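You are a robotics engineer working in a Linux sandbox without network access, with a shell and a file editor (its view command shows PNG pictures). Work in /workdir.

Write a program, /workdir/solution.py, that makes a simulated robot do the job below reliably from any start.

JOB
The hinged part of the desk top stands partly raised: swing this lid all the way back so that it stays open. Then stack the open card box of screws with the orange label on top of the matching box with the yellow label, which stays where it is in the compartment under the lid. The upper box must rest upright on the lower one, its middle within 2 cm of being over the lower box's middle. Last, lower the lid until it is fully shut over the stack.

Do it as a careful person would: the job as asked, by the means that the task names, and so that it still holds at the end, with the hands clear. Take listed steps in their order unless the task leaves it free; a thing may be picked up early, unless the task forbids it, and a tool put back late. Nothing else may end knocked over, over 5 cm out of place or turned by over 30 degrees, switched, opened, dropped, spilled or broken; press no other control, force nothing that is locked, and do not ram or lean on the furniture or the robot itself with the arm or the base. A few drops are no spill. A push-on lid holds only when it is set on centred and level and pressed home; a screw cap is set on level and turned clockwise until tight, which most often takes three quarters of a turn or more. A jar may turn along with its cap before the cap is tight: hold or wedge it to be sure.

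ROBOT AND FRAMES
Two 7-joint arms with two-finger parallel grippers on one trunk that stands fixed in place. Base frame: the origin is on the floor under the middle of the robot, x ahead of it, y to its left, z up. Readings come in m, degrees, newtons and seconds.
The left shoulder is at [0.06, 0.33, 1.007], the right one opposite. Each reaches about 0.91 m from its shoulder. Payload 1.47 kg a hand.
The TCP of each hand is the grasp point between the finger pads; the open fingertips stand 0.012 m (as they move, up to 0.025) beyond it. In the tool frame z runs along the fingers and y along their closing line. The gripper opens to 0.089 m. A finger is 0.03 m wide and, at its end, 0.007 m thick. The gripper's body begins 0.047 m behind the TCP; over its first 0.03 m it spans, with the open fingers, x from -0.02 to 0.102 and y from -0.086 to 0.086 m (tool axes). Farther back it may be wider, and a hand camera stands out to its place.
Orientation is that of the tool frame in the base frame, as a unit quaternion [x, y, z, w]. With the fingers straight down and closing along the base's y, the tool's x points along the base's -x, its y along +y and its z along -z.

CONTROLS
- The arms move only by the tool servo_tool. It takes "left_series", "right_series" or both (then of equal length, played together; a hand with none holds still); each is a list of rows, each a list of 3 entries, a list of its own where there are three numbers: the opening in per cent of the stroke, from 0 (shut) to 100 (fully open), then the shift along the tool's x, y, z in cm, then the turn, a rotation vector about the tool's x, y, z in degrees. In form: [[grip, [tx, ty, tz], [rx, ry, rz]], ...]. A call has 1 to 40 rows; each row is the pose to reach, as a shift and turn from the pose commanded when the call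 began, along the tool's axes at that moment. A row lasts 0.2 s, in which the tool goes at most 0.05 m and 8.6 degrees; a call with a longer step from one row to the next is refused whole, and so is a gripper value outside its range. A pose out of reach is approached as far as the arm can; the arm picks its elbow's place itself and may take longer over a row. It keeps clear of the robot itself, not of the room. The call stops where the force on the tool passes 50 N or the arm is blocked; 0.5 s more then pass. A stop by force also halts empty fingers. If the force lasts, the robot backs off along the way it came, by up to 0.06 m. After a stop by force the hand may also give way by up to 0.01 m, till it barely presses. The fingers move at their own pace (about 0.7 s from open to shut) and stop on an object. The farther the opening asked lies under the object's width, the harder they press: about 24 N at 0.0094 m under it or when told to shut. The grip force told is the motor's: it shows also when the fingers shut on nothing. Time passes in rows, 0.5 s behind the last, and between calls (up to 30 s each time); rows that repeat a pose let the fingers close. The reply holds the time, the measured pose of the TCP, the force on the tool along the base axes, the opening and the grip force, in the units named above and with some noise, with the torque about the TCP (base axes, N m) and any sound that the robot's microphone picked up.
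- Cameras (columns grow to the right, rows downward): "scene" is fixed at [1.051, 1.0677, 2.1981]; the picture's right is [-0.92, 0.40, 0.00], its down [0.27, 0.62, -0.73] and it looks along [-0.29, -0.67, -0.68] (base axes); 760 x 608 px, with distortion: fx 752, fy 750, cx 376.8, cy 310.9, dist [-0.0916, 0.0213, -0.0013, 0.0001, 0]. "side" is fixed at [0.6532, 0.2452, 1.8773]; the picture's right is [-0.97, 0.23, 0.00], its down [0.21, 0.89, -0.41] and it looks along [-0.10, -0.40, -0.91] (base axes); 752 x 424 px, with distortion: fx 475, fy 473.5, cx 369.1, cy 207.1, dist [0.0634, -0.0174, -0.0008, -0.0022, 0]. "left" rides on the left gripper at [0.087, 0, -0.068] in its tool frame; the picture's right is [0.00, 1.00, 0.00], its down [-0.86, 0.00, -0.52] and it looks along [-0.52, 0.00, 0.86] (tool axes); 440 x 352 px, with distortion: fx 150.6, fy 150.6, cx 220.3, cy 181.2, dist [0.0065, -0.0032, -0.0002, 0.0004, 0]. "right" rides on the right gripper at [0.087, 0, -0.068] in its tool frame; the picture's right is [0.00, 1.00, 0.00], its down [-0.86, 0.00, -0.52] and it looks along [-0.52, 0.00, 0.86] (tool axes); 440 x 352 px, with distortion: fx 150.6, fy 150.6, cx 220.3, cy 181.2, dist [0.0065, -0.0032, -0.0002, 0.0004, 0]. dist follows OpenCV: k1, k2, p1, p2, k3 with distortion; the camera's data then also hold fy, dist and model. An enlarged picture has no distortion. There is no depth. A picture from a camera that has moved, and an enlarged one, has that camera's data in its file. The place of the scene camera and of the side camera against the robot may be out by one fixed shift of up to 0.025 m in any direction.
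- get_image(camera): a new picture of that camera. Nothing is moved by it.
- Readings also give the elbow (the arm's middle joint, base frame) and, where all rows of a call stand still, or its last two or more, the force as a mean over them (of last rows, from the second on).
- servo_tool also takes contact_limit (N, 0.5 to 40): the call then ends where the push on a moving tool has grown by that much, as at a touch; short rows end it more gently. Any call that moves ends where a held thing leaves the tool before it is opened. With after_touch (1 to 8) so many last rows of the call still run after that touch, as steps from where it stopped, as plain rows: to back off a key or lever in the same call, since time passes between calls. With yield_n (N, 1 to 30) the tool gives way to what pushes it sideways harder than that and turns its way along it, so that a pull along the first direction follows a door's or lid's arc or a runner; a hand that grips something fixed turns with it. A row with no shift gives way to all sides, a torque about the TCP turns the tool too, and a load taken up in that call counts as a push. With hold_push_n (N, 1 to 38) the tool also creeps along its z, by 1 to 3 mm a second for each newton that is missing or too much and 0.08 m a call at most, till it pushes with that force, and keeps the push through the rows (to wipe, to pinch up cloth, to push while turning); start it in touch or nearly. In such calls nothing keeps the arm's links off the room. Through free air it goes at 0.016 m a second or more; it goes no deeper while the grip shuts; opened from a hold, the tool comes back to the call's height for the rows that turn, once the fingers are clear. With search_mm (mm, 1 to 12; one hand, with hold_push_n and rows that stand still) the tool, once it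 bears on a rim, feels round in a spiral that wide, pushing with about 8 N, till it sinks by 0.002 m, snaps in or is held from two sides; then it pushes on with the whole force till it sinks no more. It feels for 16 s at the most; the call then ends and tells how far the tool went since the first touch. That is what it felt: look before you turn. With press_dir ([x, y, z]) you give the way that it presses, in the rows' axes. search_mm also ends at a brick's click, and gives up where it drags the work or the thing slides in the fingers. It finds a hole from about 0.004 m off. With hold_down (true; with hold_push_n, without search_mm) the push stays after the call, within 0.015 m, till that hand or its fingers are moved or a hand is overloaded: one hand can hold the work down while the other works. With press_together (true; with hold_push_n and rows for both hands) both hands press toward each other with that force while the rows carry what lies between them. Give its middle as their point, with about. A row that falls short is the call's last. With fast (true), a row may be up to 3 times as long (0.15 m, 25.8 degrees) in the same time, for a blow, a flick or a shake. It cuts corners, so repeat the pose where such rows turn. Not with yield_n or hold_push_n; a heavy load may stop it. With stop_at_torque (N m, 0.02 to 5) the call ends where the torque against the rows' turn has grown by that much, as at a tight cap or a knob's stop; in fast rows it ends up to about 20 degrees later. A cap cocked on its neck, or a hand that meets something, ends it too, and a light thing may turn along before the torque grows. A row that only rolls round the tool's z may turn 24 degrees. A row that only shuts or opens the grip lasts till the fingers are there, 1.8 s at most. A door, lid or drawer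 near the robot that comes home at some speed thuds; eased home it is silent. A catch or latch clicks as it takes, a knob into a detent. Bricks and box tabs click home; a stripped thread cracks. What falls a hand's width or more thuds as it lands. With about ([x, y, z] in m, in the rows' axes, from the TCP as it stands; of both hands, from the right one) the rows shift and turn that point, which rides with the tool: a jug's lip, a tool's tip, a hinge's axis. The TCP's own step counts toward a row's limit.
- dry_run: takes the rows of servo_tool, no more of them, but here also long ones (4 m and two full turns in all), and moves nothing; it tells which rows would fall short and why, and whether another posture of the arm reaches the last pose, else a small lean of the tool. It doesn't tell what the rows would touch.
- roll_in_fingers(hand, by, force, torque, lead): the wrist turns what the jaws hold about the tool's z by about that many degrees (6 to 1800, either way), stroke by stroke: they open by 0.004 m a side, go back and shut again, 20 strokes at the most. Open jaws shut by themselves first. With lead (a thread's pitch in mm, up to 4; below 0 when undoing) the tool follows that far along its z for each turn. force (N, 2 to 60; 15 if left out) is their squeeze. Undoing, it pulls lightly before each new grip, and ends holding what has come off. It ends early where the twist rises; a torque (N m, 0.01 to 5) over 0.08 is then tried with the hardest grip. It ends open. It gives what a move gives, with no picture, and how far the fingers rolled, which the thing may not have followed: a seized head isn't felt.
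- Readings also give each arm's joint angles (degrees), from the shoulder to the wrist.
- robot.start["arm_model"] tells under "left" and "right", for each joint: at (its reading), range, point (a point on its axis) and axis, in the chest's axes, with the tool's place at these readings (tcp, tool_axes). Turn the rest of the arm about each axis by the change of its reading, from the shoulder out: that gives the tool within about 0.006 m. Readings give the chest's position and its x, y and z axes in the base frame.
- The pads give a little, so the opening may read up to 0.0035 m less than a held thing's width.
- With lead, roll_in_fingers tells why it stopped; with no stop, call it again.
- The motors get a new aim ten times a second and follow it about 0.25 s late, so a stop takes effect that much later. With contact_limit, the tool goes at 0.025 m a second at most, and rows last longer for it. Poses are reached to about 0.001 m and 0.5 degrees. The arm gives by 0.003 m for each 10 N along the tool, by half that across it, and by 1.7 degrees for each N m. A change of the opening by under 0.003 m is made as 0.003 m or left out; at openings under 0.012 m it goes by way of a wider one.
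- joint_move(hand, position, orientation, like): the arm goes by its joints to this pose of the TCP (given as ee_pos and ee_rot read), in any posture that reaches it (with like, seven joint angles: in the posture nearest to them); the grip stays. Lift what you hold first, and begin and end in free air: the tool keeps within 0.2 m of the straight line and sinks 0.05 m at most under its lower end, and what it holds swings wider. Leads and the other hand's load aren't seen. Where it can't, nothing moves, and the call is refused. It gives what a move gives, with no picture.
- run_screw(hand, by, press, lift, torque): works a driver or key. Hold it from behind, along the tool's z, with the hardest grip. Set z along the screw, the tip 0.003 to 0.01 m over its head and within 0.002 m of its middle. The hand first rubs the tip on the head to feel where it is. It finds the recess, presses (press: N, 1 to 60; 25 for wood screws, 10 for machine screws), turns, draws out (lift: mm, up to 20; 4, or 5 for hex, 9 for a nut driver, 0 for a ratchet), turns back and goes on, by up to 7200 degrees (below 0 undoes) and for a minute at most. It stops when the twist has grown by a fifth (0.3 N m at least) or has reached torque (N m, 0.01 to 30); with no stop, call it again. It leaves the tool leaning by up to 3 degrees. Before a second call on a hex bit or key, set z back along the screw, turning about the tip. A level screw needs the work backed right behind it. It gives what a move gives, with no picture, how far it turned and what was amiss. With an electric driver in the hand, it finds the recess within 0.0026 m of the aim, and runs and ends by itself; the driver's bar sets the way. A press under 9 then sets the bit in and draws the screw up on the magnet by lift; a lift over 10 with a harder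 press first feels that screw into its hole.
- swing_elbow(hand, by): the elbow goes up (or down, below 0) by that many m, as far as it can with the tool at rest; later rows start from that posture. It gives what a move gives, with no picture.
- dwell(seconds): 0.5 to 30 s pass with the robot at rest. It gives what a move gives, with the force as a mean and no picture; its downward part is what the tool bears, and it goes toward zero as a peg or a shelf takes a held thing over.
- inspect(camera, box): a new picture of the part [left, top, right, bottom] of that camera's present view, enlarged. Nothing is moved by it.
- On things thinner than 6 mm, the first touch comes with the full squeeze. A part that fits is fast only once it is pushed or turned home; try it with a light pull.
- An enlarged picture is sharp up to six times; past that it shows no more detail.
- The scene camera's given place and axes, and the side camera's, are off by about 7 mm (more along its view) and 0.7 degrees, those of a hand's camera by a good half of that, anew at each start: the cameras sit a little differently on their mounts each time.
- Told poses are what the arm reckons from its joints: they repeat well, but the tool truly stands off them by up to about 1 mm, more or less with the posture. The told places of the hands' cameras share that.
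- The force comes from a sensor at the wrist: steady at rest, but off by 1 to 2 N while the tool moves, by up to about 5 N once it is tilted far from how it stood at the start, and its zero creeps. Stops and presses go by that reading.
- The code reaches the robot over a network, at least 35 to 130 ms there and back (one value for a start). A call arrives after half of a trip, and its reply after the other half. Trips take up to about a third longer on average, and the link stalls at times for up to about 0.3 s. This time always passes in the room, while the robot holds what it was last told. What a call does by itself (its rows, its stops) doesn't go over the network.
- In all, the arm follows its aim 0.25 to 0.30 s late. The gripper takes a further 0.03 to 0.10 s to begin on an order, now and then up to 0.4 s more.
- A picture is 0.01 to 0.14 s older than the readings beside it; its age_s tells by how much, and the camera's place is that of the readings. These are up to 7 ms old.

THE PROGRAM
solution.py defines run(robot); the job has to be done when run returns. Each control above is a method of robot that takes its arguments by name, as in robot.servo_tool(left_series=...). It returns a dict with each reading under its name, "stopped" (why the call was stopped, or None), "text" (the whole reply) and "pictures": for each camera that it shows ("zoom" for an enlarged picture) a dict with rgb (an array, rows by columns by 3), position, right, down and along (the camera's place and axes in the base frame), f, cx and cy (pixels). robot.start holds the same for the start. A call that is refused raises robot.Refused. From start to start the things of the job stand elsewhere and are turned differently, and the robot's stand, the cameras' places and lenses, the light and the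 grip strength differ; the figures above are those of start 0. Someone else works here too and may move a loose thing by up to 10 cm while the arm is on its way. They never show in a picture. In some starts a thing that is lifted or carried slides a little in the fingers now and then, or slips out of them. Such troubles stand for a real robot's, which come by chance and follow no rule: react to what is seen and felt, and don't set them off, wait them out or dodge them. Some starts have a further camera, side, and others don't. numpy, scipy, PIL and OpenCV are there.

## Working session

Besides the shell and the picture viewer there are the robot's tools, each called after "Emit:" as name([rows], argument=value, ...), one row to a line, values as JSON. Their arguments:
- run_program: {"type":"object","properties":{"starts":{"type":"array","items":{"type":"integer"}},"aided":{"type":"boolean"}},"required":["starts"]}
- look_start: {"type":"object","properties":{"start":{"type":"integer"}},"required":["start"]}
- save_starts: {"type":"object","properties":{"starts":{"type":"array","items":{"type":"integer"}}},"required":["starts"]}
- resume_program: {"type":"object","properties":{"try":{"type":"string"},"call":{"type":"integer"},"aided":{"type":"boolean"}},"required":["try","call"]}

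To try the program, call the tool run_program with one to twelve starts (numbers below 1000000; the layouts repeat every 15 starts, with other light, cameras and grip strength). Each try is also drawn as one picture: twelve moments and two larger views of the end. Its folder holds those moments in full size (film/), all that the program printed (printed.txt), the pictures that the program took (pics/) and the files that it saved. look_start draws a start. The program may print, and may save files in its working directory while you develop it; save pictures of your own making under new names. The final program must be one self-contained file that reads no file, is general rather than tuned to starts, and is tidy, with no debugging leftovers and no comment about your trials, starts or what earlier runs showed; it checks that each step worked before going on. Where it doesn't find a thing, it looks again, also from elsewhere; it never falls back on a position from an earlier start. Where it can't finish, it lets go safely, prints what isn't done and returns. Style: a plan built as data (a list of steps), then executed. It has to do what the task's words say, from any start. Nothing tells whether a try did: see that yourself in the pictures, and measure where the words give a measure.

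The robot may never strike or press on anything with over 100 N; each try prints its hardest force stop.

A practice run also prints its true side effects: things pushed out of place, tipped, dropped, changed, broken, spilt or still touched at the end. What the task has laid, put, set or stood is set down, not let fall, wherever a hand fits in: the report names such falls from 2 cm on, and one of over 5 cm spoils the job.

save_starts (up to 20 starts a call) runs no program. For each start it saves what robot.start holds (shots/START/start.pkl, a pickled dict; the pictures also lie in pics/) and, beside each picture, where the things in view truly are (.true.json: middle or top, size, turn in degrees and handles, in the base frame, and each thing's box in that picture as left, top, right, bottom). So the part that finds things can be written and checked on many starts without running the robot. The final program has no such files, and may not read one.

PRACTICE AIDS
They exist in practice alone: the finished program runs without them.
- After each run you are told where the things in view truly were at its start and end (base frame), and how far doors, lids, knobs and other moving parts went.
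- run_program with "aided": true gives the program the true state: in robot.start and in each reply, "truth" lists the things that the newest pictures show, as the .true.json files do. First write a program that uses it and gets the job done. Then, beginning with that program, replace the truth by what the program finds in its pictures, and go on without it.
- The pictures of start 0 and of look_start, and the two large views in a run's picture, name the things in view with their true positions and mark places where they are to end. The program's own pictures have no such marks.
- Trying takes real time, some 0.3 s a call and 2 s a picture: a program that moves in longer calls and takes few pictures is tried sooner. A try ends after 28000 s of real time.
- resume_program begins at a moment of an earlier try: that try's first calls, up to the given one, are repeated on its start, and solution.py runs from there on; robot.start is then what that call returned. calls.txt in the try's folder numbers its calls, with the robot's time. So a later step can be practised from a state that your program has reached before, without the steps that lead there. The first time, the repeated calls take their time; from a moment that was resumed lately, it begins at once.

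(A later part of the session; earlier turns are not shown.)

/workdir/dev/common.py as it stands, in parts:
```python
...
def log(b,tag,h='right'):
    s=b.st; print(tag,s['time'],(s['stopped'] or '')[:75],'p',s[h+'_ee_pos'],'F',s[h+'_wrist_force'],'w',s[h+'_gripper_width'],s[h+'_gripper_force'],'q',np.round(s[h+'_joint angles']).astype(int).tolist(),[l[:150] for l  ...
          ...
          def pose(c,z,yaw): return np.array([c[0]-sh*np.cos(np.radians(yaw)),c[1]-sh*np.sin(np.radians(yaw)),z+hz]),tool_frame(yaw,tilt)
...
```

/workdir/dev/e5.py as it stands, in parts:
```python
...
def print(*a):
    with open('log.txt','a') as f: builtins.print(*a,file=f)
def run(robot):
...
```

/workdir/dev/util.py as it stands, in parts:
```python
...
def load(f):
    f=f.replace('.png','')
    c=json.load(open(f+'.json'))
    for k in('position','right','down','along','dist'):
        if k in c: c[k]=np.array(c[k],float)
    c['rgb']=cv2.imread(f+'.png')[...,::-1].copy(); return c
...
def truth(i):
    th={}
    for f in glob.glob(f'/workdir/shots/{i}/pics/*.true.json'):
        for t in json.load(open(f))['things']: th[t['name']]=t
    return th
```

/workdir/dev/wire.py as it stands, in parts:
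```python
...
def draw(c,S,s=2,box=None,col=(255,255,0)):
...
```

```bash
cd /workdir; cat dev/e5.py; cat dev/util.py; cat dev/wire.py; cat dev/mont.py; cat dev/sheet.py; ls runs; ls shots | wc -l; ls shots/0 shots/0/pics
```

```text
import builtins
def print(*a):
    with open('log.txt','a') as f: builtins.print(*a,file=f)
def run(robot):
    b=Bot(robot); note(b)
    lid=TR['hinged desk lid']; O=np.array([lid['pivot'][0],lid['centre'][1],0]); y=-0.18; Z=np.array([0,0,1.]); X=np.array([1.,0,0])
    b.jm('left',[0.42,0.36,1.22],tool_frame(0,20),like=[0,-20,0,90,0,90,0]); log(b,'ljm','left')
    R=tool_frame(-18,90,False)
    def hook(al): return lp(O,y,al,.5345,-.1346)+[0.005,0,-.016],R
    b.follow('right',[([O[0]-.62,y,1.17],tool_frame(-18,45,False))],grip=0); log(b,'stage'); shot(b,'right','lid_stage')
    b.follow('right',[(hook(38)[0]+[-.065,0,-.02],R)]); log(b,'pre'); shot(b,'right','lid_pre')
    b.follow('right',[(hook(38)[0]+[0,0,-.02],R)],contact_limit=8); log(b,'in')
    for a0,a1 in((37,48),(48,60),(60,75)):
        b.follow('right',[hook(a) for a in np.arange(a0,a1+.1,1.5)]); log(b,'arc')
    b.follow('right',[hook(a) for a in np.arange(75,84.1,.25)],contact_limit=18); log(b,'end')
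    p,_=b.pose('right')
    b.follow('right',[(p+[-.012,0,-.015],R),(p+[-.08,0,-.03],R),([O[0]-.55,y,1.1],tool_frame(-18,60,False))]); log(b,'out'); shot(b,'right','lid_open'); shot(b,'scene','lid_open_scene')
    print('LID',TR['hinged desk lid']['now'])
    b.follow('right',[([O[0]-.58,-.36,1.1],tool_frame(20,20,False))]); log(b,'park'); shot(b,'right','park')
    b.follow('left',[(O+[-.45,.42,1.0],tool_frame(0,25))]); log(b,'survey','left'); shot(b,'left','bench')
    up=TR['box of hinge screws']; shot(b,'left','bench2',np.array(up['centre'])+[0,0,.022])
    b.follow('left',[(O+[-.44,.18,.90],tool_frame(-25,25))]); log(b,'survey2','left'); shot(b,'left','comp')
    lo=TR['box of wood screws']; shot(b,'left','comp2',np.array(lo['centre'])+[0,0,.022])
    A=Arm(robot.start,'left')
    for k in range(3):
        up=TR['box of hinge screws']; lo=TR['box of wood screws']
        tilt,sh,yaw,(pk,Rk)=plan(A,O,up,lo)
        b.follow('left',[(pk+.065*Z,Rk)]); log(b,'hover','left'); shot(b,'left',f'hover{k}',np.array(up['centre'])+[0,0,.022],.09)
        if np.linalg.norm(np.subtract(TR['box of hinge screws']['centre'],up['centre']))>0.003: print('MOVED at hover',TR['box of hinge screws']); continue
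        b.follow('left',[(pk,Rk)],contact_limit=6); log(b,'down','left'); shot(b,'left',f'down{k}')
        if np.linalg.norm(np.subtract(TR['box of hinge screws']['centre'],up['centre']))>0.003:
            print('MOVED at down',TR['box of hinge screws']); b.follow('left',[(pk+.065*Z,Rk)]); continue
        break
    for w in(0.0665,):
        b.follow('left',[(pk,Rk)]*5,grip=w/0.0888*100); log(b,'grip%.3f'%w,'left')
    shot(b,'left','grip')
    b.follow('left',[(pk+.03*Z,Rk)]*4,step=.01); log(b,'lift','left'); shot(b,'left','lift')
    up=TR['box of hinge screws']; print(up)
    Rl=tool_frame(yaw,tilt); off=Rl@Rk.T@(pk-np.array(up['centre'])+.03*Z)
    lo=TR['box of wood screws']; goal=np.array([*lo['centre'][:2],.6675])+off
    b.follow('left',[([*goal[:2],pk[2]+.03],Rl)],step=.02,turn=4); log(b,'carry','left'); shot(b,'left','carry'); shot(b,'right','watch_carry')
    b.follow('left',[(goal+.025*Z,Rl)],step=.015); log(b,'low','left'); shot(b,'left','low'); shot(b,'right','watch_low',np.array(lo['centre'])+[0,0,.04])
    print(TR['box of hinge screws'],TR['box of wood screws'])
    b.follow('left',[(goal-.01*Z,Rl)],step=.002,contact_limit=3); log(b,'touch','left'); print('dz',b.pose('left')[0][2]-goal[2]); shot(b,'left','touch')
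    p,_=b.pose('left')
    b.follow('left',[(p,Rl)]*3,grip=0.082/0.0888*100); log(b,'open','left')
    b.follow('left',[(p+.15*Z,Rl)],step=.02); log(b,'up','left'); shot(b,'left','stack',np.array(lo['centre'])+[0,0,.06]); shot(b,'right','watch_stack',np.array(lo['centre'])+[0,0,.04])
    print(TR['box of hinge screws'],TR['box of wood screws'])
    b.follow('left',[(p+.25*Z,Rl),([O[0]-.5,max(.36,O[1]+.55),1.05],tool_frame(0,25))],grip=100); log(b,'away','left')
    close_lid(b,O)
import json,cv2,numpy as np,pickle,glob
from base import *
np.set_printoptions(precision=4,suppress=True,linewidth=160)
def load(f):
    f=f.replace('.png','')
    c=json.load(open(f+'.json'))
    for k in('position','right','down','along','dist'):
        if k in c: c[k]=np.array(c[k],float)
    c['rgb']=cv2.imread(f+'.png')[...,::-1].copy(); return c
def tri(obs):
    A=np.zeros((3,3)); b=np.zeros(3)
    for c,uv in obs:
        d=ray(c,uv); M=np.eye(3)-np.outer(d,d); A+=M; b+=M@c['position']
    p=np.linalg.solve(A,b); return p,[np.round(project(c,p)-uv,1).tolist() for c,uv in obs]
def grid(c,out,s=3,box=None):
    im=c['rgb'][...,::-1]; x0,y0,x1,y1=box or (0,0,im.shape[1],im.shape[0])
    im=cv2.resize(im[y0:y1,x0:x1],None,fx=s,fy=s,interpolation=cv2.INTER_CUBIC)
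    cv2.imwrite(out,im); return im
def truth(i):
    th={}
    for f in glob.glob(f'/workdir/shots/{i}/pics/*.true.json'):
        for t in json.load(open(f))['things']: th[t['name']]=t
    return th
from util import *
G=dict(hw=0.300,top=0.021,th=0.018,knee=0.511,tu=0.549,tv=-0.131,back=0.0,
 wi=0.303,wo=0.321,wz=0.752,wx=-0.53,fx=-0.525,fz=0.64,fl=0.6,bx=-0.52,bz=0.75)
def lidpts(al,g=G):
    a=np.radians(al); u=np.array([-np.cos(a),0,np.sin(a)]); v=np.array([np.sin(a),0,np.cos(a)])
    d=unit([g['tu']-g['knee'],g['tv']-g['top']]); n=np.array([d[1],-d[0]])
    ti=np.array([g['tu'],g['tv']])+g['th']*n
    ki=ti-d*((ti[1]-(g['top']-g['th']))/d[1])
    prof=[(g['back'],g['top']),(g['knee'],g['top']),(g['tu'],g['tv']),ti,ki,(g['back'],g['top']-g['th'])]
    return np.array([[0,0,0.731]+a*u+b*v for a,b in prof])
def segs(al,g=G):
    P=lidpts(al,g); Y=np.array([0,g['hw'],0]); S=[]
    for i in range(6):
        S.append((P[i]-Y,P[i]+Y))
        for s in(1,-1): S.append((P[i]+s*Y,P[(i+1)%6]+s*Y))
    for s in(1,-1):
        for w in('wi','wo'):
            S.append(([g['wx'],s*g[w],g['wz']],[0.2,s*g[w],g['wz']])); S.append(([g['wx'],s*g[w],g['wz']],[g['wx'],s*g[w],0.5]))
    for x in(g['fx'],g['fx']+.018): S.append(([x,-g['wi'],g['fz']],[x,g['wi'],g['fz']]))
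    S.append(([g['bx'],g['wo'],g['bz']],[g['bx'],1.5,g['bz']]))
    return np.array(S,float)
def draw(c,S,s=2,box=None,col=(255,255,0)):
    im=c['rgb'][...,::-1]; x0,y0,x1,y1=box or (0,0,im.shape[1],im.shape[0])
    im=cv2.resize(im[y0:y1,x0:x1],None,fx=s,fy=s,interpolation=cv2.INTER_CUBIC)
    for a,b in S:
        P=a+(b-a)*np.linspace(0,1,int(np.linalg.norm(b-a)/0.006)+2)[:,None]
        D=P-c['position']; ok=(D@c['along'])>0.45*np.linalg.norm(D,axis=1)
        if not ok.any(): continue
        for u,v in (project(c,P[ok])-[x0,y0]+.5)*s-.5: cv2.circle(im,(int(round(u)),int(round(v))),0,col,-1)
    return im
import sys,cv2,numpy as np
# usage: mont.py out cols width files...
out,cols,w=sys.argv[1],int(sys.argv[2]),int(sys.argv[3])
ims=[]
for f in sys.argv[4:]:
    im=cv2.imread(f); h=int(w*0.8)
    s=min(w/im.shape[1],h/im.shape[0]); im=cv2.resize(im,None,fx=s,fy=s,interpolation=cv2.INTER_CUBIC if s>1 else cv2.INTER_AREA)
    c=np.zeros((h,w,3),np.uint8); c[:min(h,im.shape[0]),:min(w,im.shape[1])]=im[:h,:w]
    cv2.putText(c,'/'.join(f.split('/')[-3:])[-34:],(3,12),0,0.4,(255,255,0),1); ims.append(c)
while len(ims)%cols: ims.append(np.zeros_like(ims[0]))
cv2.imwrite(out,np.vstack([np.hstack(ims[i:i+cols]) for i in range(0,len(ims),cols)]))
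import sys,pickle,cv2,numpy as np
def sheet(runs,tags,out,w=330):
    rows=[]
    for r in runs:
        row=[]
        for t in tags:
            try: im=pickle.load(open(f'/workdir/runs/{r}/{t}.pkl','rb'))['cam']['rgb'][...,::-1]
            except Exception: im=np.zeros((8,10,3),np.uint8)
            im=cv2.resize(im,(w,int(w*.8)),interpolation=cv2.INTER_AREA); cv2.putText(im,r[4:]+' '+t,(3,12),0,.4,(255,255,0),1); row.append(im)
        rows.append(np.hstack(row))
    cv2.imwrite(out,np.vstack(rows))
if __name__=='__main__': sheet(sys.argv[1].split(','),sys.argv[2].split(','),'/tmp/a.png',int(sys.argv[3]) if len(sys.argv)>3 else 330)
002_start0
003_start0
004_start8
005_start8
006_start8
007_start0
007_start1
007_start10
007_start14
007_start2
007_start4
007_start5
007_start6
35
shots/0:
pics
start.pkl

shots/0/pics:
000_left.json
000_left.png
000_left.true.json
000_right.json
000_right.png
000_right.true.json
000_scene.json
000_scene.png
000_scene.true.json
000_side.json
000_side.png
000_side.true.json
```

```bash
cd /workdir; python dev/mont.py /tmp/a.png 4 440 shots/{0,1,2,3}/pics/000_{left,right}.png shots/{4,5}/pics/000_{left,right}.png; python dev/mont.py /tmp/b.png 3 560 shots/{0,1,2,3,4,5}/pics/000_scene.png
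```

```text
(no output)
```

View /tmp/a.png

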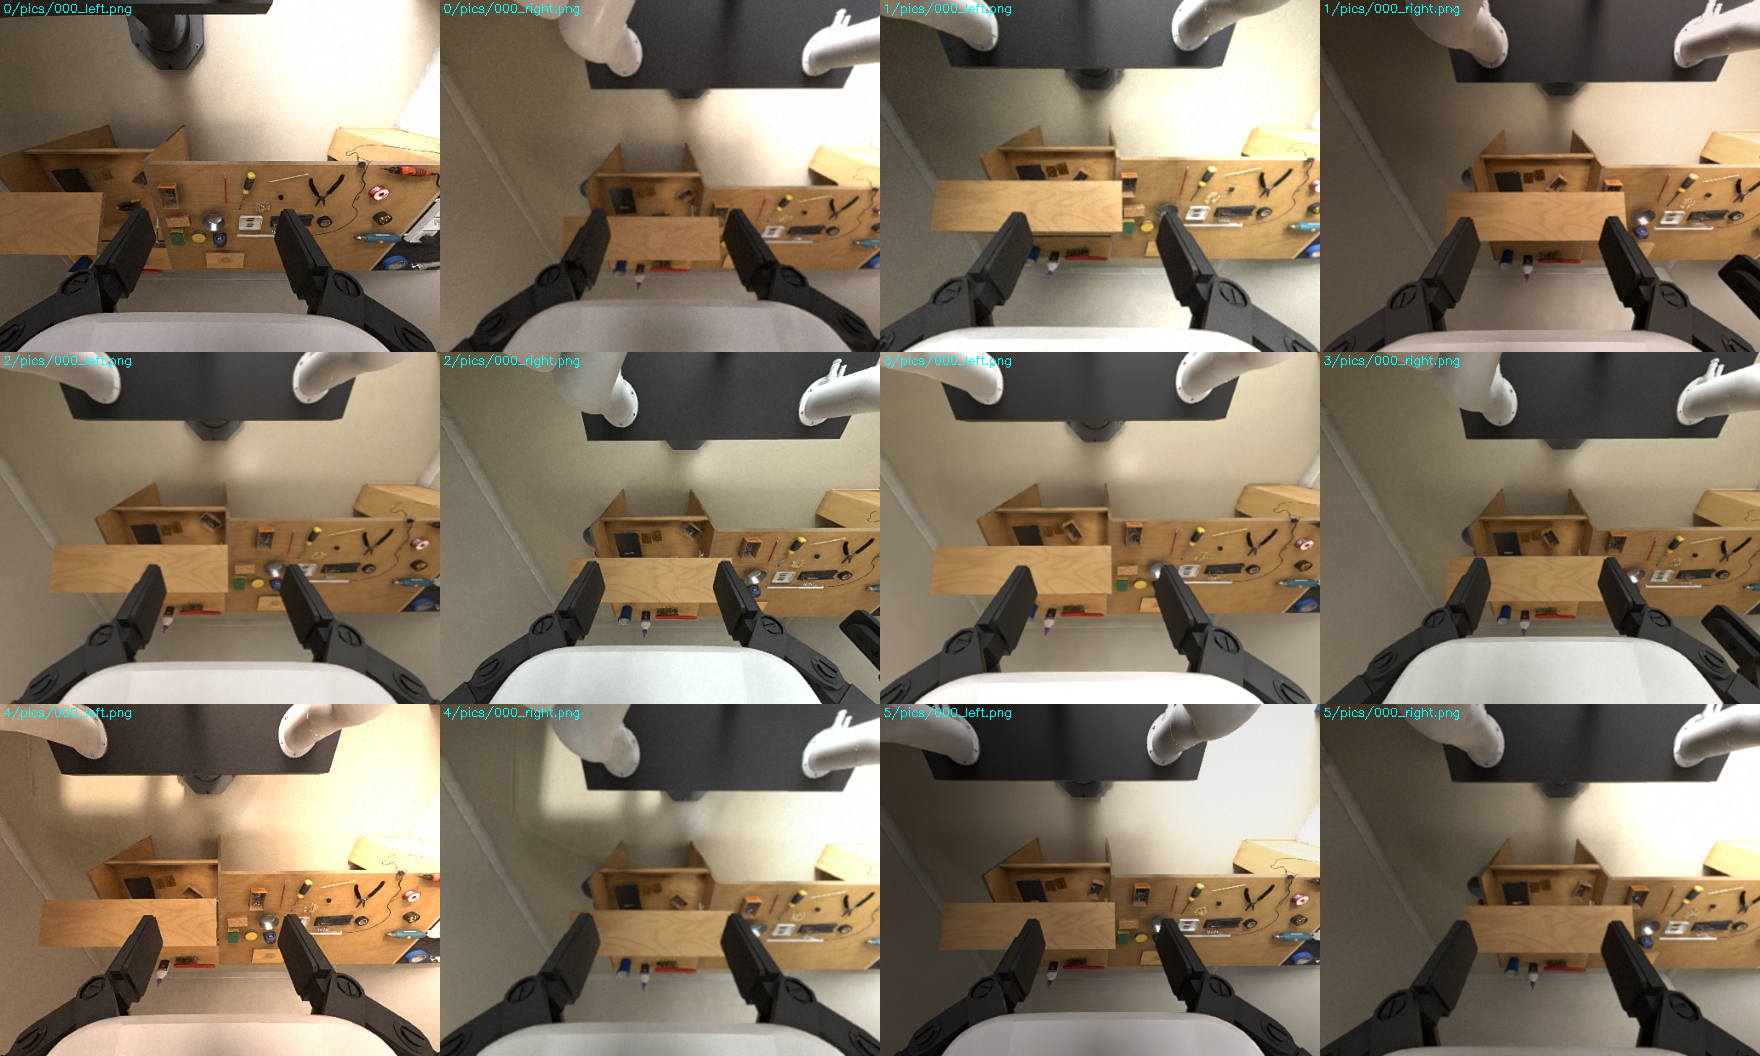

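View /tmp/b.png

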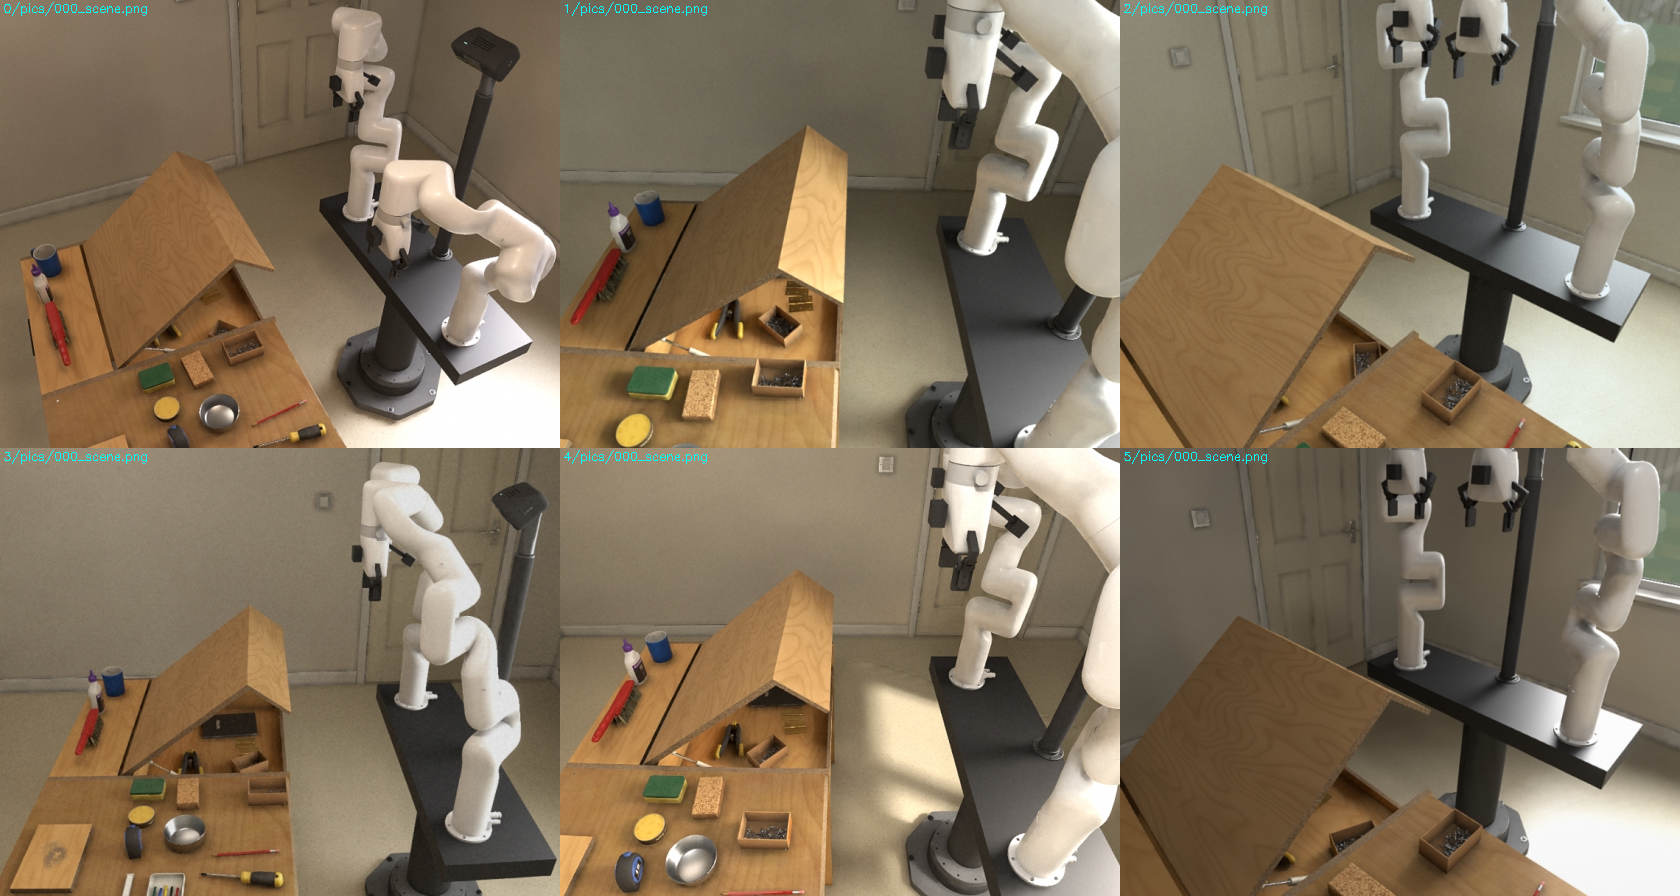

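```bash
cd /workdir/dev; cat > /tmp/f.py <<'E'
import sys; sys.path.insert(0,'/workdir/dev')
from wire import *
import pickle
ims=[]
for r,t in (('007_start1','hover0_full'),('007_start2','bench_full'),('007_start4','comp_full'),('007_start0','bench_full')):
    d=pickle.load(open(f'/workdir/runs/{r}/{t}.pkl','rb')); c=d['cam']; st=d['st']
    p=np.array(st['left_ee_pos']); R=Rot.from_quat(st['left_ee_rot']).as_matrix(); w=st['left_gripper_width']
    S=[]
    for s in(1,-1):
        for x in(-.015,.015): S.append(([x,s*w/2,-.03],[x,s*w/2,.012])); S.append(([x,s*w/2,.012],[x,s*(w/2+.007),.012]))
        S.append(([-.015,s*w/2,.012],[.015,s*w/2,.012]))
    S=np.array(S)@R.T+p
    print(w,R.T@(np.array(c['position'])-p),R.T@c['along'],c['f'],c['cx'],c['cy'])
    ims.append(draw(c,S,4,(0,150,440,260)))
cv2.imwrite('/tmp/a.png',np.vstack(ims))
E
python /tmp/f.py
```

```text
0.0888 [ 0.0872  0.0007 -0.0677] [-0.5171  0.0012  0.856 ] 150.6 220.3 181.2
0.0888 [ 0.087  -0.0004 -0.0677] [-0.5157 -0.0007  0.8567] 150.6 220.3 181.2
0.0887 [ 0.0869 -0.0007 -0.0679] [-0.517  -0.0012  0.8561] 150.6 220.3 181.2
0.0888 [ 0.0873  0.0004 -0.0676] [-0.5177 -0.0007  0.8555] 150.6 220.3 181.2
```

View /tmp/a.png

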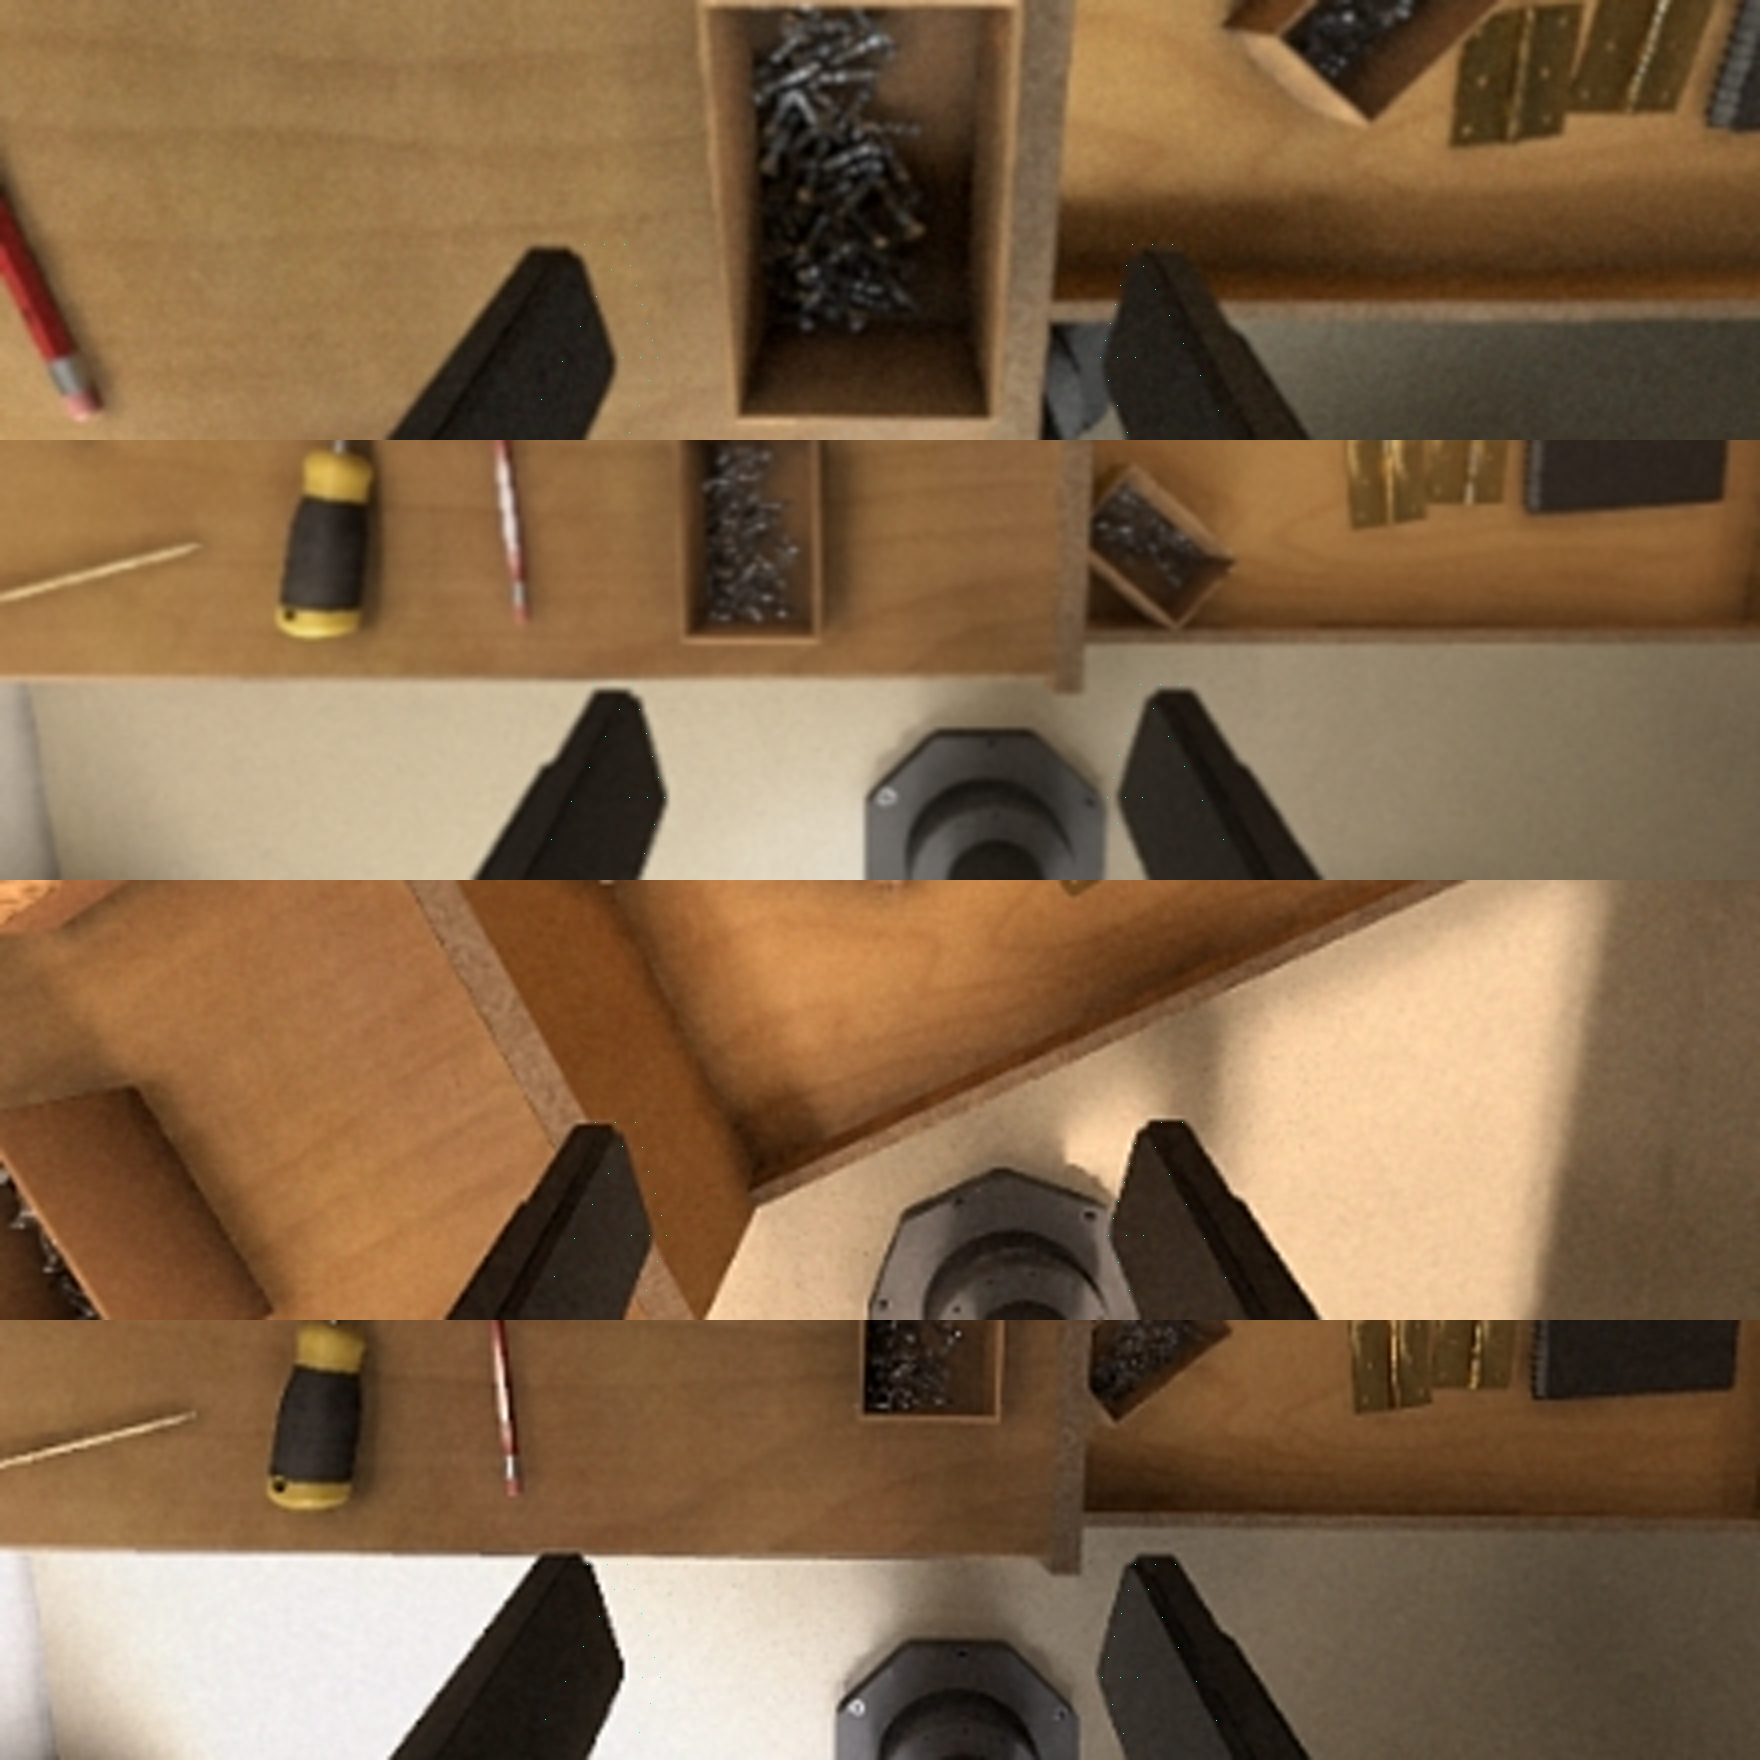

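```bash
cd /workdir/dev; cat > vis.py <<'E'
import itertools
import cv2, numpy as np
from scipy.spatial.transform import Rotation as Rot

def turn_z(deg):
    return Rot.from_euler("z", deg, degrees=True).as_matrix()

class View:
    def __init__(self, picture, shift=np.zeros(3)):
        self.rgb = picture["rgb"]
        self.origin = np.array(picture["position"], float) + shift
        self.axes = np.array([picture[k] for k in ("right", "down", "along")], float)
        self.focal = np.array([picture["f"], picture.get("fy", picture["f"])])
        self.centre = np.array([picture["cx"], picture["cy"]])
        self.dist = picture.get("dist")
        self.size = np.array(self.rgb.shape[1::-1])
        self.tone = np.log(self.rgb.astype(np.float32) + 16)
        self.slopes = {}

    def project(self, points):
        local = (np.asarray(points, float) - self.origin) @ self.axes.T
        depth = np.maximum(local[..., 2], 1e-3)
        x, y = np.clip(local[..., 0] / depth, -2.5, 2.5), np.clip(local[..., 1] / depth, -2.5, 2.5)
        if self.dist is not None:
            k1, k2, p1, p2, k3 = self.dist
            r = np.minimum(x * x + y * y, 3.5)
            gain = 1 + r * (k1 + r * (k2 + r * k3))
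            x, y = x * gain + 2 * p1 * x * y + p2 * (r + 2 * x * x), y * gain + p1 * (r + 2 * y * y) + 2 * p2 * x * y
        return np.stack([x, y], -1) * self.focal + self.centre

    def sample(self, image, pixels):
        grid = pixels.reshape(-1, pixels.shape[-2], 2).astype(np.float32)
        out = cv2.remap(image, grid, None, cv2.INTER_LINEAR)
        return out.reshape(pixels.shape[:-1] + image.shape[2:])

    def edges(self, ends, blur):
        """ends (..., n, 2, 3): colour step across each short segment."""
        if blur not in self.slopes:
            smooth = cv2.GaussianBlur(self.tone, (0, 0), blur)
            self.slopes[blur] = [cv2.Sobel(smooth, -1, 1 - k, k, scale=blur / 3) for k in (0, 1)]
        pixels = self.project(ends)
        a, b = pixels[..., 0, :], pixels[..., 1, :]
        way = (b - a) / (np.linalg.norm(b - a, axis=-1, keepdims=True) + 1e-6)
        du, dv = (sum(self.sample(s, a + (b - a) * t) for t in (1 / 6, 0.5, 5 / 6)) / 3 for s in self.slopes[blur])
        return dv * way[..., :1] - du * way[..., 1:], du * way[..., :1] + dv * way[..., 1:]

def pieces(lines, length):
    out = []
    for a, b in np.array(lines, float):
        cuts = np.linspace(a, b, max(1, round(np.linalg.norm(b - a) / length)) + 1)
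        out += list(zip(cuts, cuts[1:]))
    return np.array(out)

def lattice(*axes):
    return np.array(list(itertools.product(*axes)), float)

def climb(score, start, steps, rounds=3):
    """Pattern search: score maps rows of parameters to numbers."""
    best = np.array(start, float)
    moves = lattice(*[(0, -s, s) if s else (0,) for s in steps])
    for _ in range(rounds):
        for _ in range(8):
            values = score(best + moves)
            best = best + moves[values.argmax()]
            if values.argmax() == 0:
                break
        moves = moves / 2
    return best, values.max()

def finger_outline(width, hw=0.015, tip=0.012, th=0.007):
    lines = []
    for s in (1, -1):
        y, o = s * width / 2, s * (width / 2 + th)
        path = [(-hw, y, tip - 0.035), (-hw, y, tip), (hw, y, tip), (hw, o, tip), (hw, o, tip - 0.012)][::s]
        lines += zip(path, path[1:])
    return pieces(lines, 0.006)

def calibrate(view, position, frame, width, **kw):
    outline = finger_outline(width, **kw) @ frame.T + position
    def score(shifts, blur):
        across, _ = view.edges(outline - (shifts @ frame.T)[:, None, None], blur)
        return np.tanh(across.mean(-1) / 0.8).mean(-1)
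    shifts = lattice(*[np.arange(-0.012, 0.0121, 0.002)] * 3)
    return climb(lambda s: score(s, 1.0), shifts[score(shifts, 2.0).argmax()], [0.001] * 3)
E
cat > /tmp/f.py <<'E'
import sys; sys.path.insert(0,'/workdir/dev')
from vis import *
import pickle,time
np.set_printoptions(precision=4,suppress=True,linewidth=160)
D=[]
for i in range(35):
    s=pickle.load(open(f'/workdir/shots/{i}/start.pkl','rb'))
    for h in('left','right'):
        D.append((View(s['pictures'][h]),np.array(s[h+'_ee_pos']),Rot.from_quat(s[h+'_ee_rot']).as_matrix(),s[h+'_gripper_width']))
for kw in (dict(),dict(hw=.016),dict(hw=.014),dict(th=.008),dict(th=.006),dict(hw=.016,th=.008)):
    t=time.time(); r=[calibrate(*d,**kw) for d in D]
    S=np.array([x[0] for x in r]); v=np.array([x[1] for x in r])
    print(kw,S.mean(0)*1000,S.std(0)*1000,np.abs(S).max(0)*1000,v.mean(),v.min(),time.time()-t)
E
python /tmp/f.py
```

```text
{} [-6.2179 -8.2571 -2.0571] [5.8857 8.4091 7.9517] [16.25 16.   21.5 ] 0.13958613450152726 0.046766913060821244 2.8155853748321533
{'hw': 0.016} [-6.425  -7.7179 -2.1714] [5.7443 9.1106 7.571 ] [17.  19.  16.5] 0.13752736057087447 0.04641866220299229 2.030879497528076
{'hw': 0.014} [-5.9464 -8.4536 -1.0286] [6.0813 8.1836 7.7337] [16.  19.5 20.5] 0.14467903128414827 0.047576771572177545 1.9445552825927734
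{'th': 0.008} [-6.3143 -7.8857 -2.1393] [6.3805 8.7655 7.3115] [16.25 16.25 17.5 ] 0.1388423524140671 0.06077974582732031 2.0253076553344727
{'th': 0.006} [-6.6893 -7.7393 -1.3893] [5.5045 8.732  7.7186] [16.25 16.25 14.5 ] 0.13923412980647867 0.04660663210422157 1.9583861827850342
{'hw': 0.016, 'th': 0.008} [-6.5857 -7.4893 -3.35  ] [6.0502 9.1742 6.9608] [17. 19. 15.] 0.13800339564814804 0.04601843682714547 1.9504053592681885
```

```bash
cd /workdir/dev; sed -i 's/(hw, o, tip - 0.012)\]\[::s\]/(hw, o, tip - 0.012)][::-s]/' vis.py; python /tmp/f.py
```

```text
{} [-0.6071  0.4821  1.4607] [3.0673 2.4829 3.969 ] [ 9.75  6.   11.  ] 0.652511894497578 0.4219793516967778 2.731489658355713
{'hw': 0.016} [-0.6107  0.4464  1.7179] [3.1038 2.4593 3.9637] [ 9.75  6.   11.25] 0.5935977660316399 0.39326483895599873 2.0956718921661377
{'hw': 0.014} [-0.6714  0.4857  1.1536] [3.0644 2.4831 3.9889] [10.    6.   10.75] 0.6371655052155318 0.4271115355131713 2.1199474334716797
{'th': 0.008} [-0.1464  0.475   1.2714] [3.0867 2.4821 3.9863] [ 9.5   6.   10.75] 0.6367164978946503 0.41148722463155923 2.0333197116851807
{'th': 0.006} [-1.0714  0.4786  1.6   ] [3.0461 2.4715 3.9305] [10.25  6.   11.  ] 0.6357170842426331 0.4256178016104037 2.0590591430664062
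{'hw': 0.016, 'th': 0.008} [-0.4607  0.425   1.5821] [3.2262 2.4905 3.9917] [10.25  6.25 11.25] 0.5512719660985828 0.38614133724111277 2.165858268737793
```

```bash
cd /workdir/dev; cat >> vis.py <<'E'

HINGE = np.array([0.5, 0, 0.731])
KNEE, TIP, HEEL = (0.511, 0.021), (0.549, -0.131), (0.0, 0.021)

def lid_point(angle, along, up, y=0.0):
    c, s = np.cos(np.radians(angle)), np.sin(np.radians(angle))
    return HINGE + [up * s - along * c, y, up * c + along * s]

def lid_outline(angle):
    heel, knee, tip = ([lid_point(angle, *corner, y) for y in (-0.3, 0.3)] for corner in (HEEL, KNEE, TIP))
    return np.vstack([pieces([knee, tip], 0.06), pieces(list(zip(knee, tip)), 0.03), pieces(list(zip(heel, knee)), 0.1)])

CARCASS = pieces([[(-0.009, -0.3, 0.645), (-0.009, 0.3, 0.645)], [(-0.002, 0.33, 0.75), (-0.002, 0.93, 0.75)],
                  *[[(-0.011, y, 0.753), (0.24, y, 0.753)] for y in (-0.32, 0.302)],
                  *[[(-0.011, y, 0.753), (-0.011, y, 0.45)] for y in (-0.311, 0.311)]], 0.06)

def placed(points, poses):
    """points (..., 3) of a thing at each pose (x, y, yaw) -> (poses, ..., 3)."""
    x, y, yaw = (np.reshape(poses[:, k], (-1,) + (1,) * (points.ndim - 1)) for k in range(3))
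    c, s = np.cos(np.radians(yaw)), np.sin(np.radians(yaw))
    px, py, pz = np.moveaxis(points, -1, 0)
    return np.stack([x + c * px - s * py, y + s * px + c * py, pz + 0 * x], -1)

def evidence(views, outline, poses, blur):
    total = 0
    for view in views:
        across, along = view.edges(placed(outline, poses), blur)
        total = total + np.tanh((np.linalg.norm(across, axis=-1) - np.linalg.norm(along, axis=-1)) / 0.4).sum(-1)
    return total

def fit_desk(views, start, blur=1.0, steps=(0.006, 0.006, 1.0, 1.0)):
    def score(rows):
        out = np.empty(len(rows))
        for angle in np.unique(rows[:, 3]):
            pick = rows[:, 3] == angle
            out[pick] = evidence(views, np.vstack([CARCASS, lid_outline(angle)]), rows[pick], blur)
        return out
    return climb(score, start, steps)

def find_desk(views):
    found = []
    for yaw in (-10, -5, 0, 5, 10):
        poses = lattice(np.arange(0.3, 0.8, 0.015), np.arange(-0.55, 0.25, 0.02), [yaw])
        fixed = evidence(views, CARCASS, poses, 2.5)
        poses, fixed = poses[np.argsort(-fixed)[:400]], np.sort(fixed)[::-1][:400]
        for angle in range(18, 62, 4):
            total = fixed + evidence(views, lid_outline(angle), poses, 2.5)
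            found.append((total.max(), [*poses[total.argmax()], angle]))
    fits = [fit_desk(views, fit_desk(views, start, 2.0, (0.012, 0.012, 2, 2))[0]) for _, start in sorted(found, reverse=True)[:5]]
    return max(fits, key=lambda fit: fit[1])
E
cat > tdesk.py <<'E'
import sys; sys.path.insert(0,'/workdir/dev')
from vis import *
import pickle,time
from util import truth
np.set_printoptions(precision=3,suppress=True,linewidth=160)
E=[]
for i in range(35):
    s=pickle.load(open(f'/workdir/shots/{i}/start.pkl','rb')); V=[]
    for h in('left','right'):
        R=Rot.from_quat(s[h+'_ee_rot']).as_matrix()
        sh,_=calibrate(View(s['pictures'][h]),np.array(s[h+'_ee_pos']),R,s[h+'_gripper_width'])
        V.append(View(s['pictures'][h],R@sh))
    lid=truth(i)['hinged desk lid']; T=np.array([lid['pivot'][0]-.5,lid['centre'][1],0,38])
    t=time.time(); p,v=find_desk(V); E.append((p-T)*[1000,1000,1,1]); print(i,E[-1],round(v,1),round(time.time()-t,1))
print(np.median(E,0),np.std(E,0))
E
python tdesk.py
```

```text
0 [-7.5  1.   0.5  0. ] 75.0 1.4
1 [-0.5 -1.   0.  -0.5] 95.4 1.4
2 [-4.    0.   -0.25 -0.25] 88.1 1.5
3 [-2.5  -1.5   0.   -0.25] 79.4 1.4
4 [ -7.    -3.    -0.25 -19.25] 79.7 1.4
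5 [-5.5 -1.5 -0.5  0. ] 89.7 1.3
6 [-11.5  -1.5   0.    0. ] 68.6 1.3
7 [-8.   -0.5  -0.25  0.  ] 102.4 1.4
8 [-7.5 -4.5  0.   0. ] 77.9 1.4
9 [-1.  -5.5  0.  -0.5] 70.1 1.4
10 [-13.5   -8.5    0.25 -17.75] 66.4 1.4
11 [-4.   -3.   -0.25 -0.5 ] 87.7 1.4
12 [-9.5 -1.5  0.   0. ] 89.3 1.4
13 [-6.5  -4.    0.25  0.  ] 97.9 1.4
14 [  1.    -0.5    0.   -20.25] 88.3 1.3
15 [-7.5  -0.5  -0.75  0.  ] 76.2 1.5
16 [-6.5   1.   -0.25 -0.5 ] 75.5 1.5
17 [-10.   0.   0. -19.] 78.4 1.4
18 [-5.5   1.5   0.25 -0.25] 86.4 1.4
19 [-5.5  -3.    0.   -0.25] 82.9 1.4
20 [-11.5   -4.5    1.   -18.75] 81.8 1.4
21 [-8.5  -7.5  -0.25  0.  ] 93.9 1.4
22 [-11.     2.5    1.   -19.25] 68.4 1.4
23 [-6.    0.   -0.5  -0.25] 86.8 1.3
24 [-2.5  -2.5  -0.25 -0.25] 85.7 1.4
25 [-10.5    2.5    0.25 -18.5 ] 75.5 1.5
26 [-7.   1.5  0.  -0.5] 91.0 1.4
27 [ -2.   3.   0. -20.] 83.2 1.3
28 [-8.  -2.5  0.5  0. ] 89.2 1.4
29 [-2.   1.   0.  -0.5] 82.6 1.4
30 [-1.5  -2.5  -0.25 -0.5 ] 77.5 1.4
31 [-6.5  -5.5   0.   -0.25] 87.4 1.3
32 [-4.   -4.5  -0.25  0.  ] 92.8 1.3
33 [-2.5  -6.   -0.25 -0.5 ] 92.7 1.3
34 [-5.5  -3.    0.   -0.25] 85.9 1.3
[-6.5  -1.5   0.   -0.25] [3.465 2.815 0.356 7.935]
```

```bash
cd /workdir/dev; cat > ds.py <<'E'
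import sys; sys.path.insert(0,'/workdir/dev')
from vis import *
import pickle,time,glob,os
np.set_printoptions(precision=3,suppress=True,linewidth=160)
RUNS=['004_start8']+['007_start%d'%i for i in(0,1,2,4,5,6,10,14)]
CAL={}
def cal(run,h):
    if (run,h) not in CAL:
        s=pickle.load(open(f"/workdir/shots/{run.split('start')[1]}/start.pkl",'rb'))
        R=Rot.from_quat(s[h+'_ee_rot']).as_matrix()
        CAL[run,h]=calibrate(View(s['pictures'][h]),np.array(s[h+'_ee_pos']),R,s[h+'_gripper_width'])[0]
    return CAL[run,h]
def get(run,tag,h='left'):
    d=pickle.load(open(f'/workdir/runs/{run}/{tag}.pkl','rb')); st=d['st']
    R=Rot.from_quat(st[h+'_ee_rot']).as_matrix()
    return View(d['cam'],R@cal(run,h)),d['truth'],st
def boxpose(t): return np.array([*t['centre'][:2],t['yaw']+90]),t['centre'][2]+.0225
UP,LO='box of hinge screws','box of wood screws'
def patch(v,pose,z,half=(.075,.055),res=.0008):
    g=np.stack(np.meshgrid(np.arange(half[0],-half[0],-res),np.arange(half[1],-half[1],-res),[z],indexing='ij'),-1)[:,:,0]
    im=v.sample(v.rgb,v.project(placed(g,pose[None])[0]))[...,::-1].copy()
    for sx in(1,-1):
        for sy in(1,-1): cv2.circle(im,(round((half[1]+sy*.036)/res),round((half[0]+sx*.056)/res)),1,(255,255,0),-1)
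    return im
E
cat > /tmp/f.py <<'E'
import sys; sys.path.insert(0,'/workdir/dev')
from ds import *
rows=[]
for tag,name in(('bench2_zoom',UP),('hover0_zoom',UP),('down0_full',UP),('comp_full',LO),('comp2_zoom',LO),('stack_zoom',UP),('low_full',UP)):
    row=[]
    for r in RUNS:
        try: v,T,st=get(r,tag); row.append(patch(v,*boxpose(T[name]),res=.0007))
        except Exception as e: print(r,tag,e); row.append(np.zeros((215,158,3),np.uint8))
    rows.append(np.hstack(row))
cv2.imwrite('/tmp/a.png',np.vstack(rows))
print(T[UP],T[LO])
E
python /tmp/f.py
```

```text
{'name': 'box of hinge screws', 'centre': [0.698, -0.183, 0.693], 'size': [0.072, 0.112, 0.045], 'yaw': -135.0, 'tilt': 0, 'foot_top_z': [0.67, 0.716]} {'name': 'box of wood screws', 'centre': [0.698, -0.182, 0.622], 'size': [0.072, 0.112, 0.045], 'yaw': 75.0, 'tilt': 0, 'foot_top_z': [0.6, 0.645]}
```

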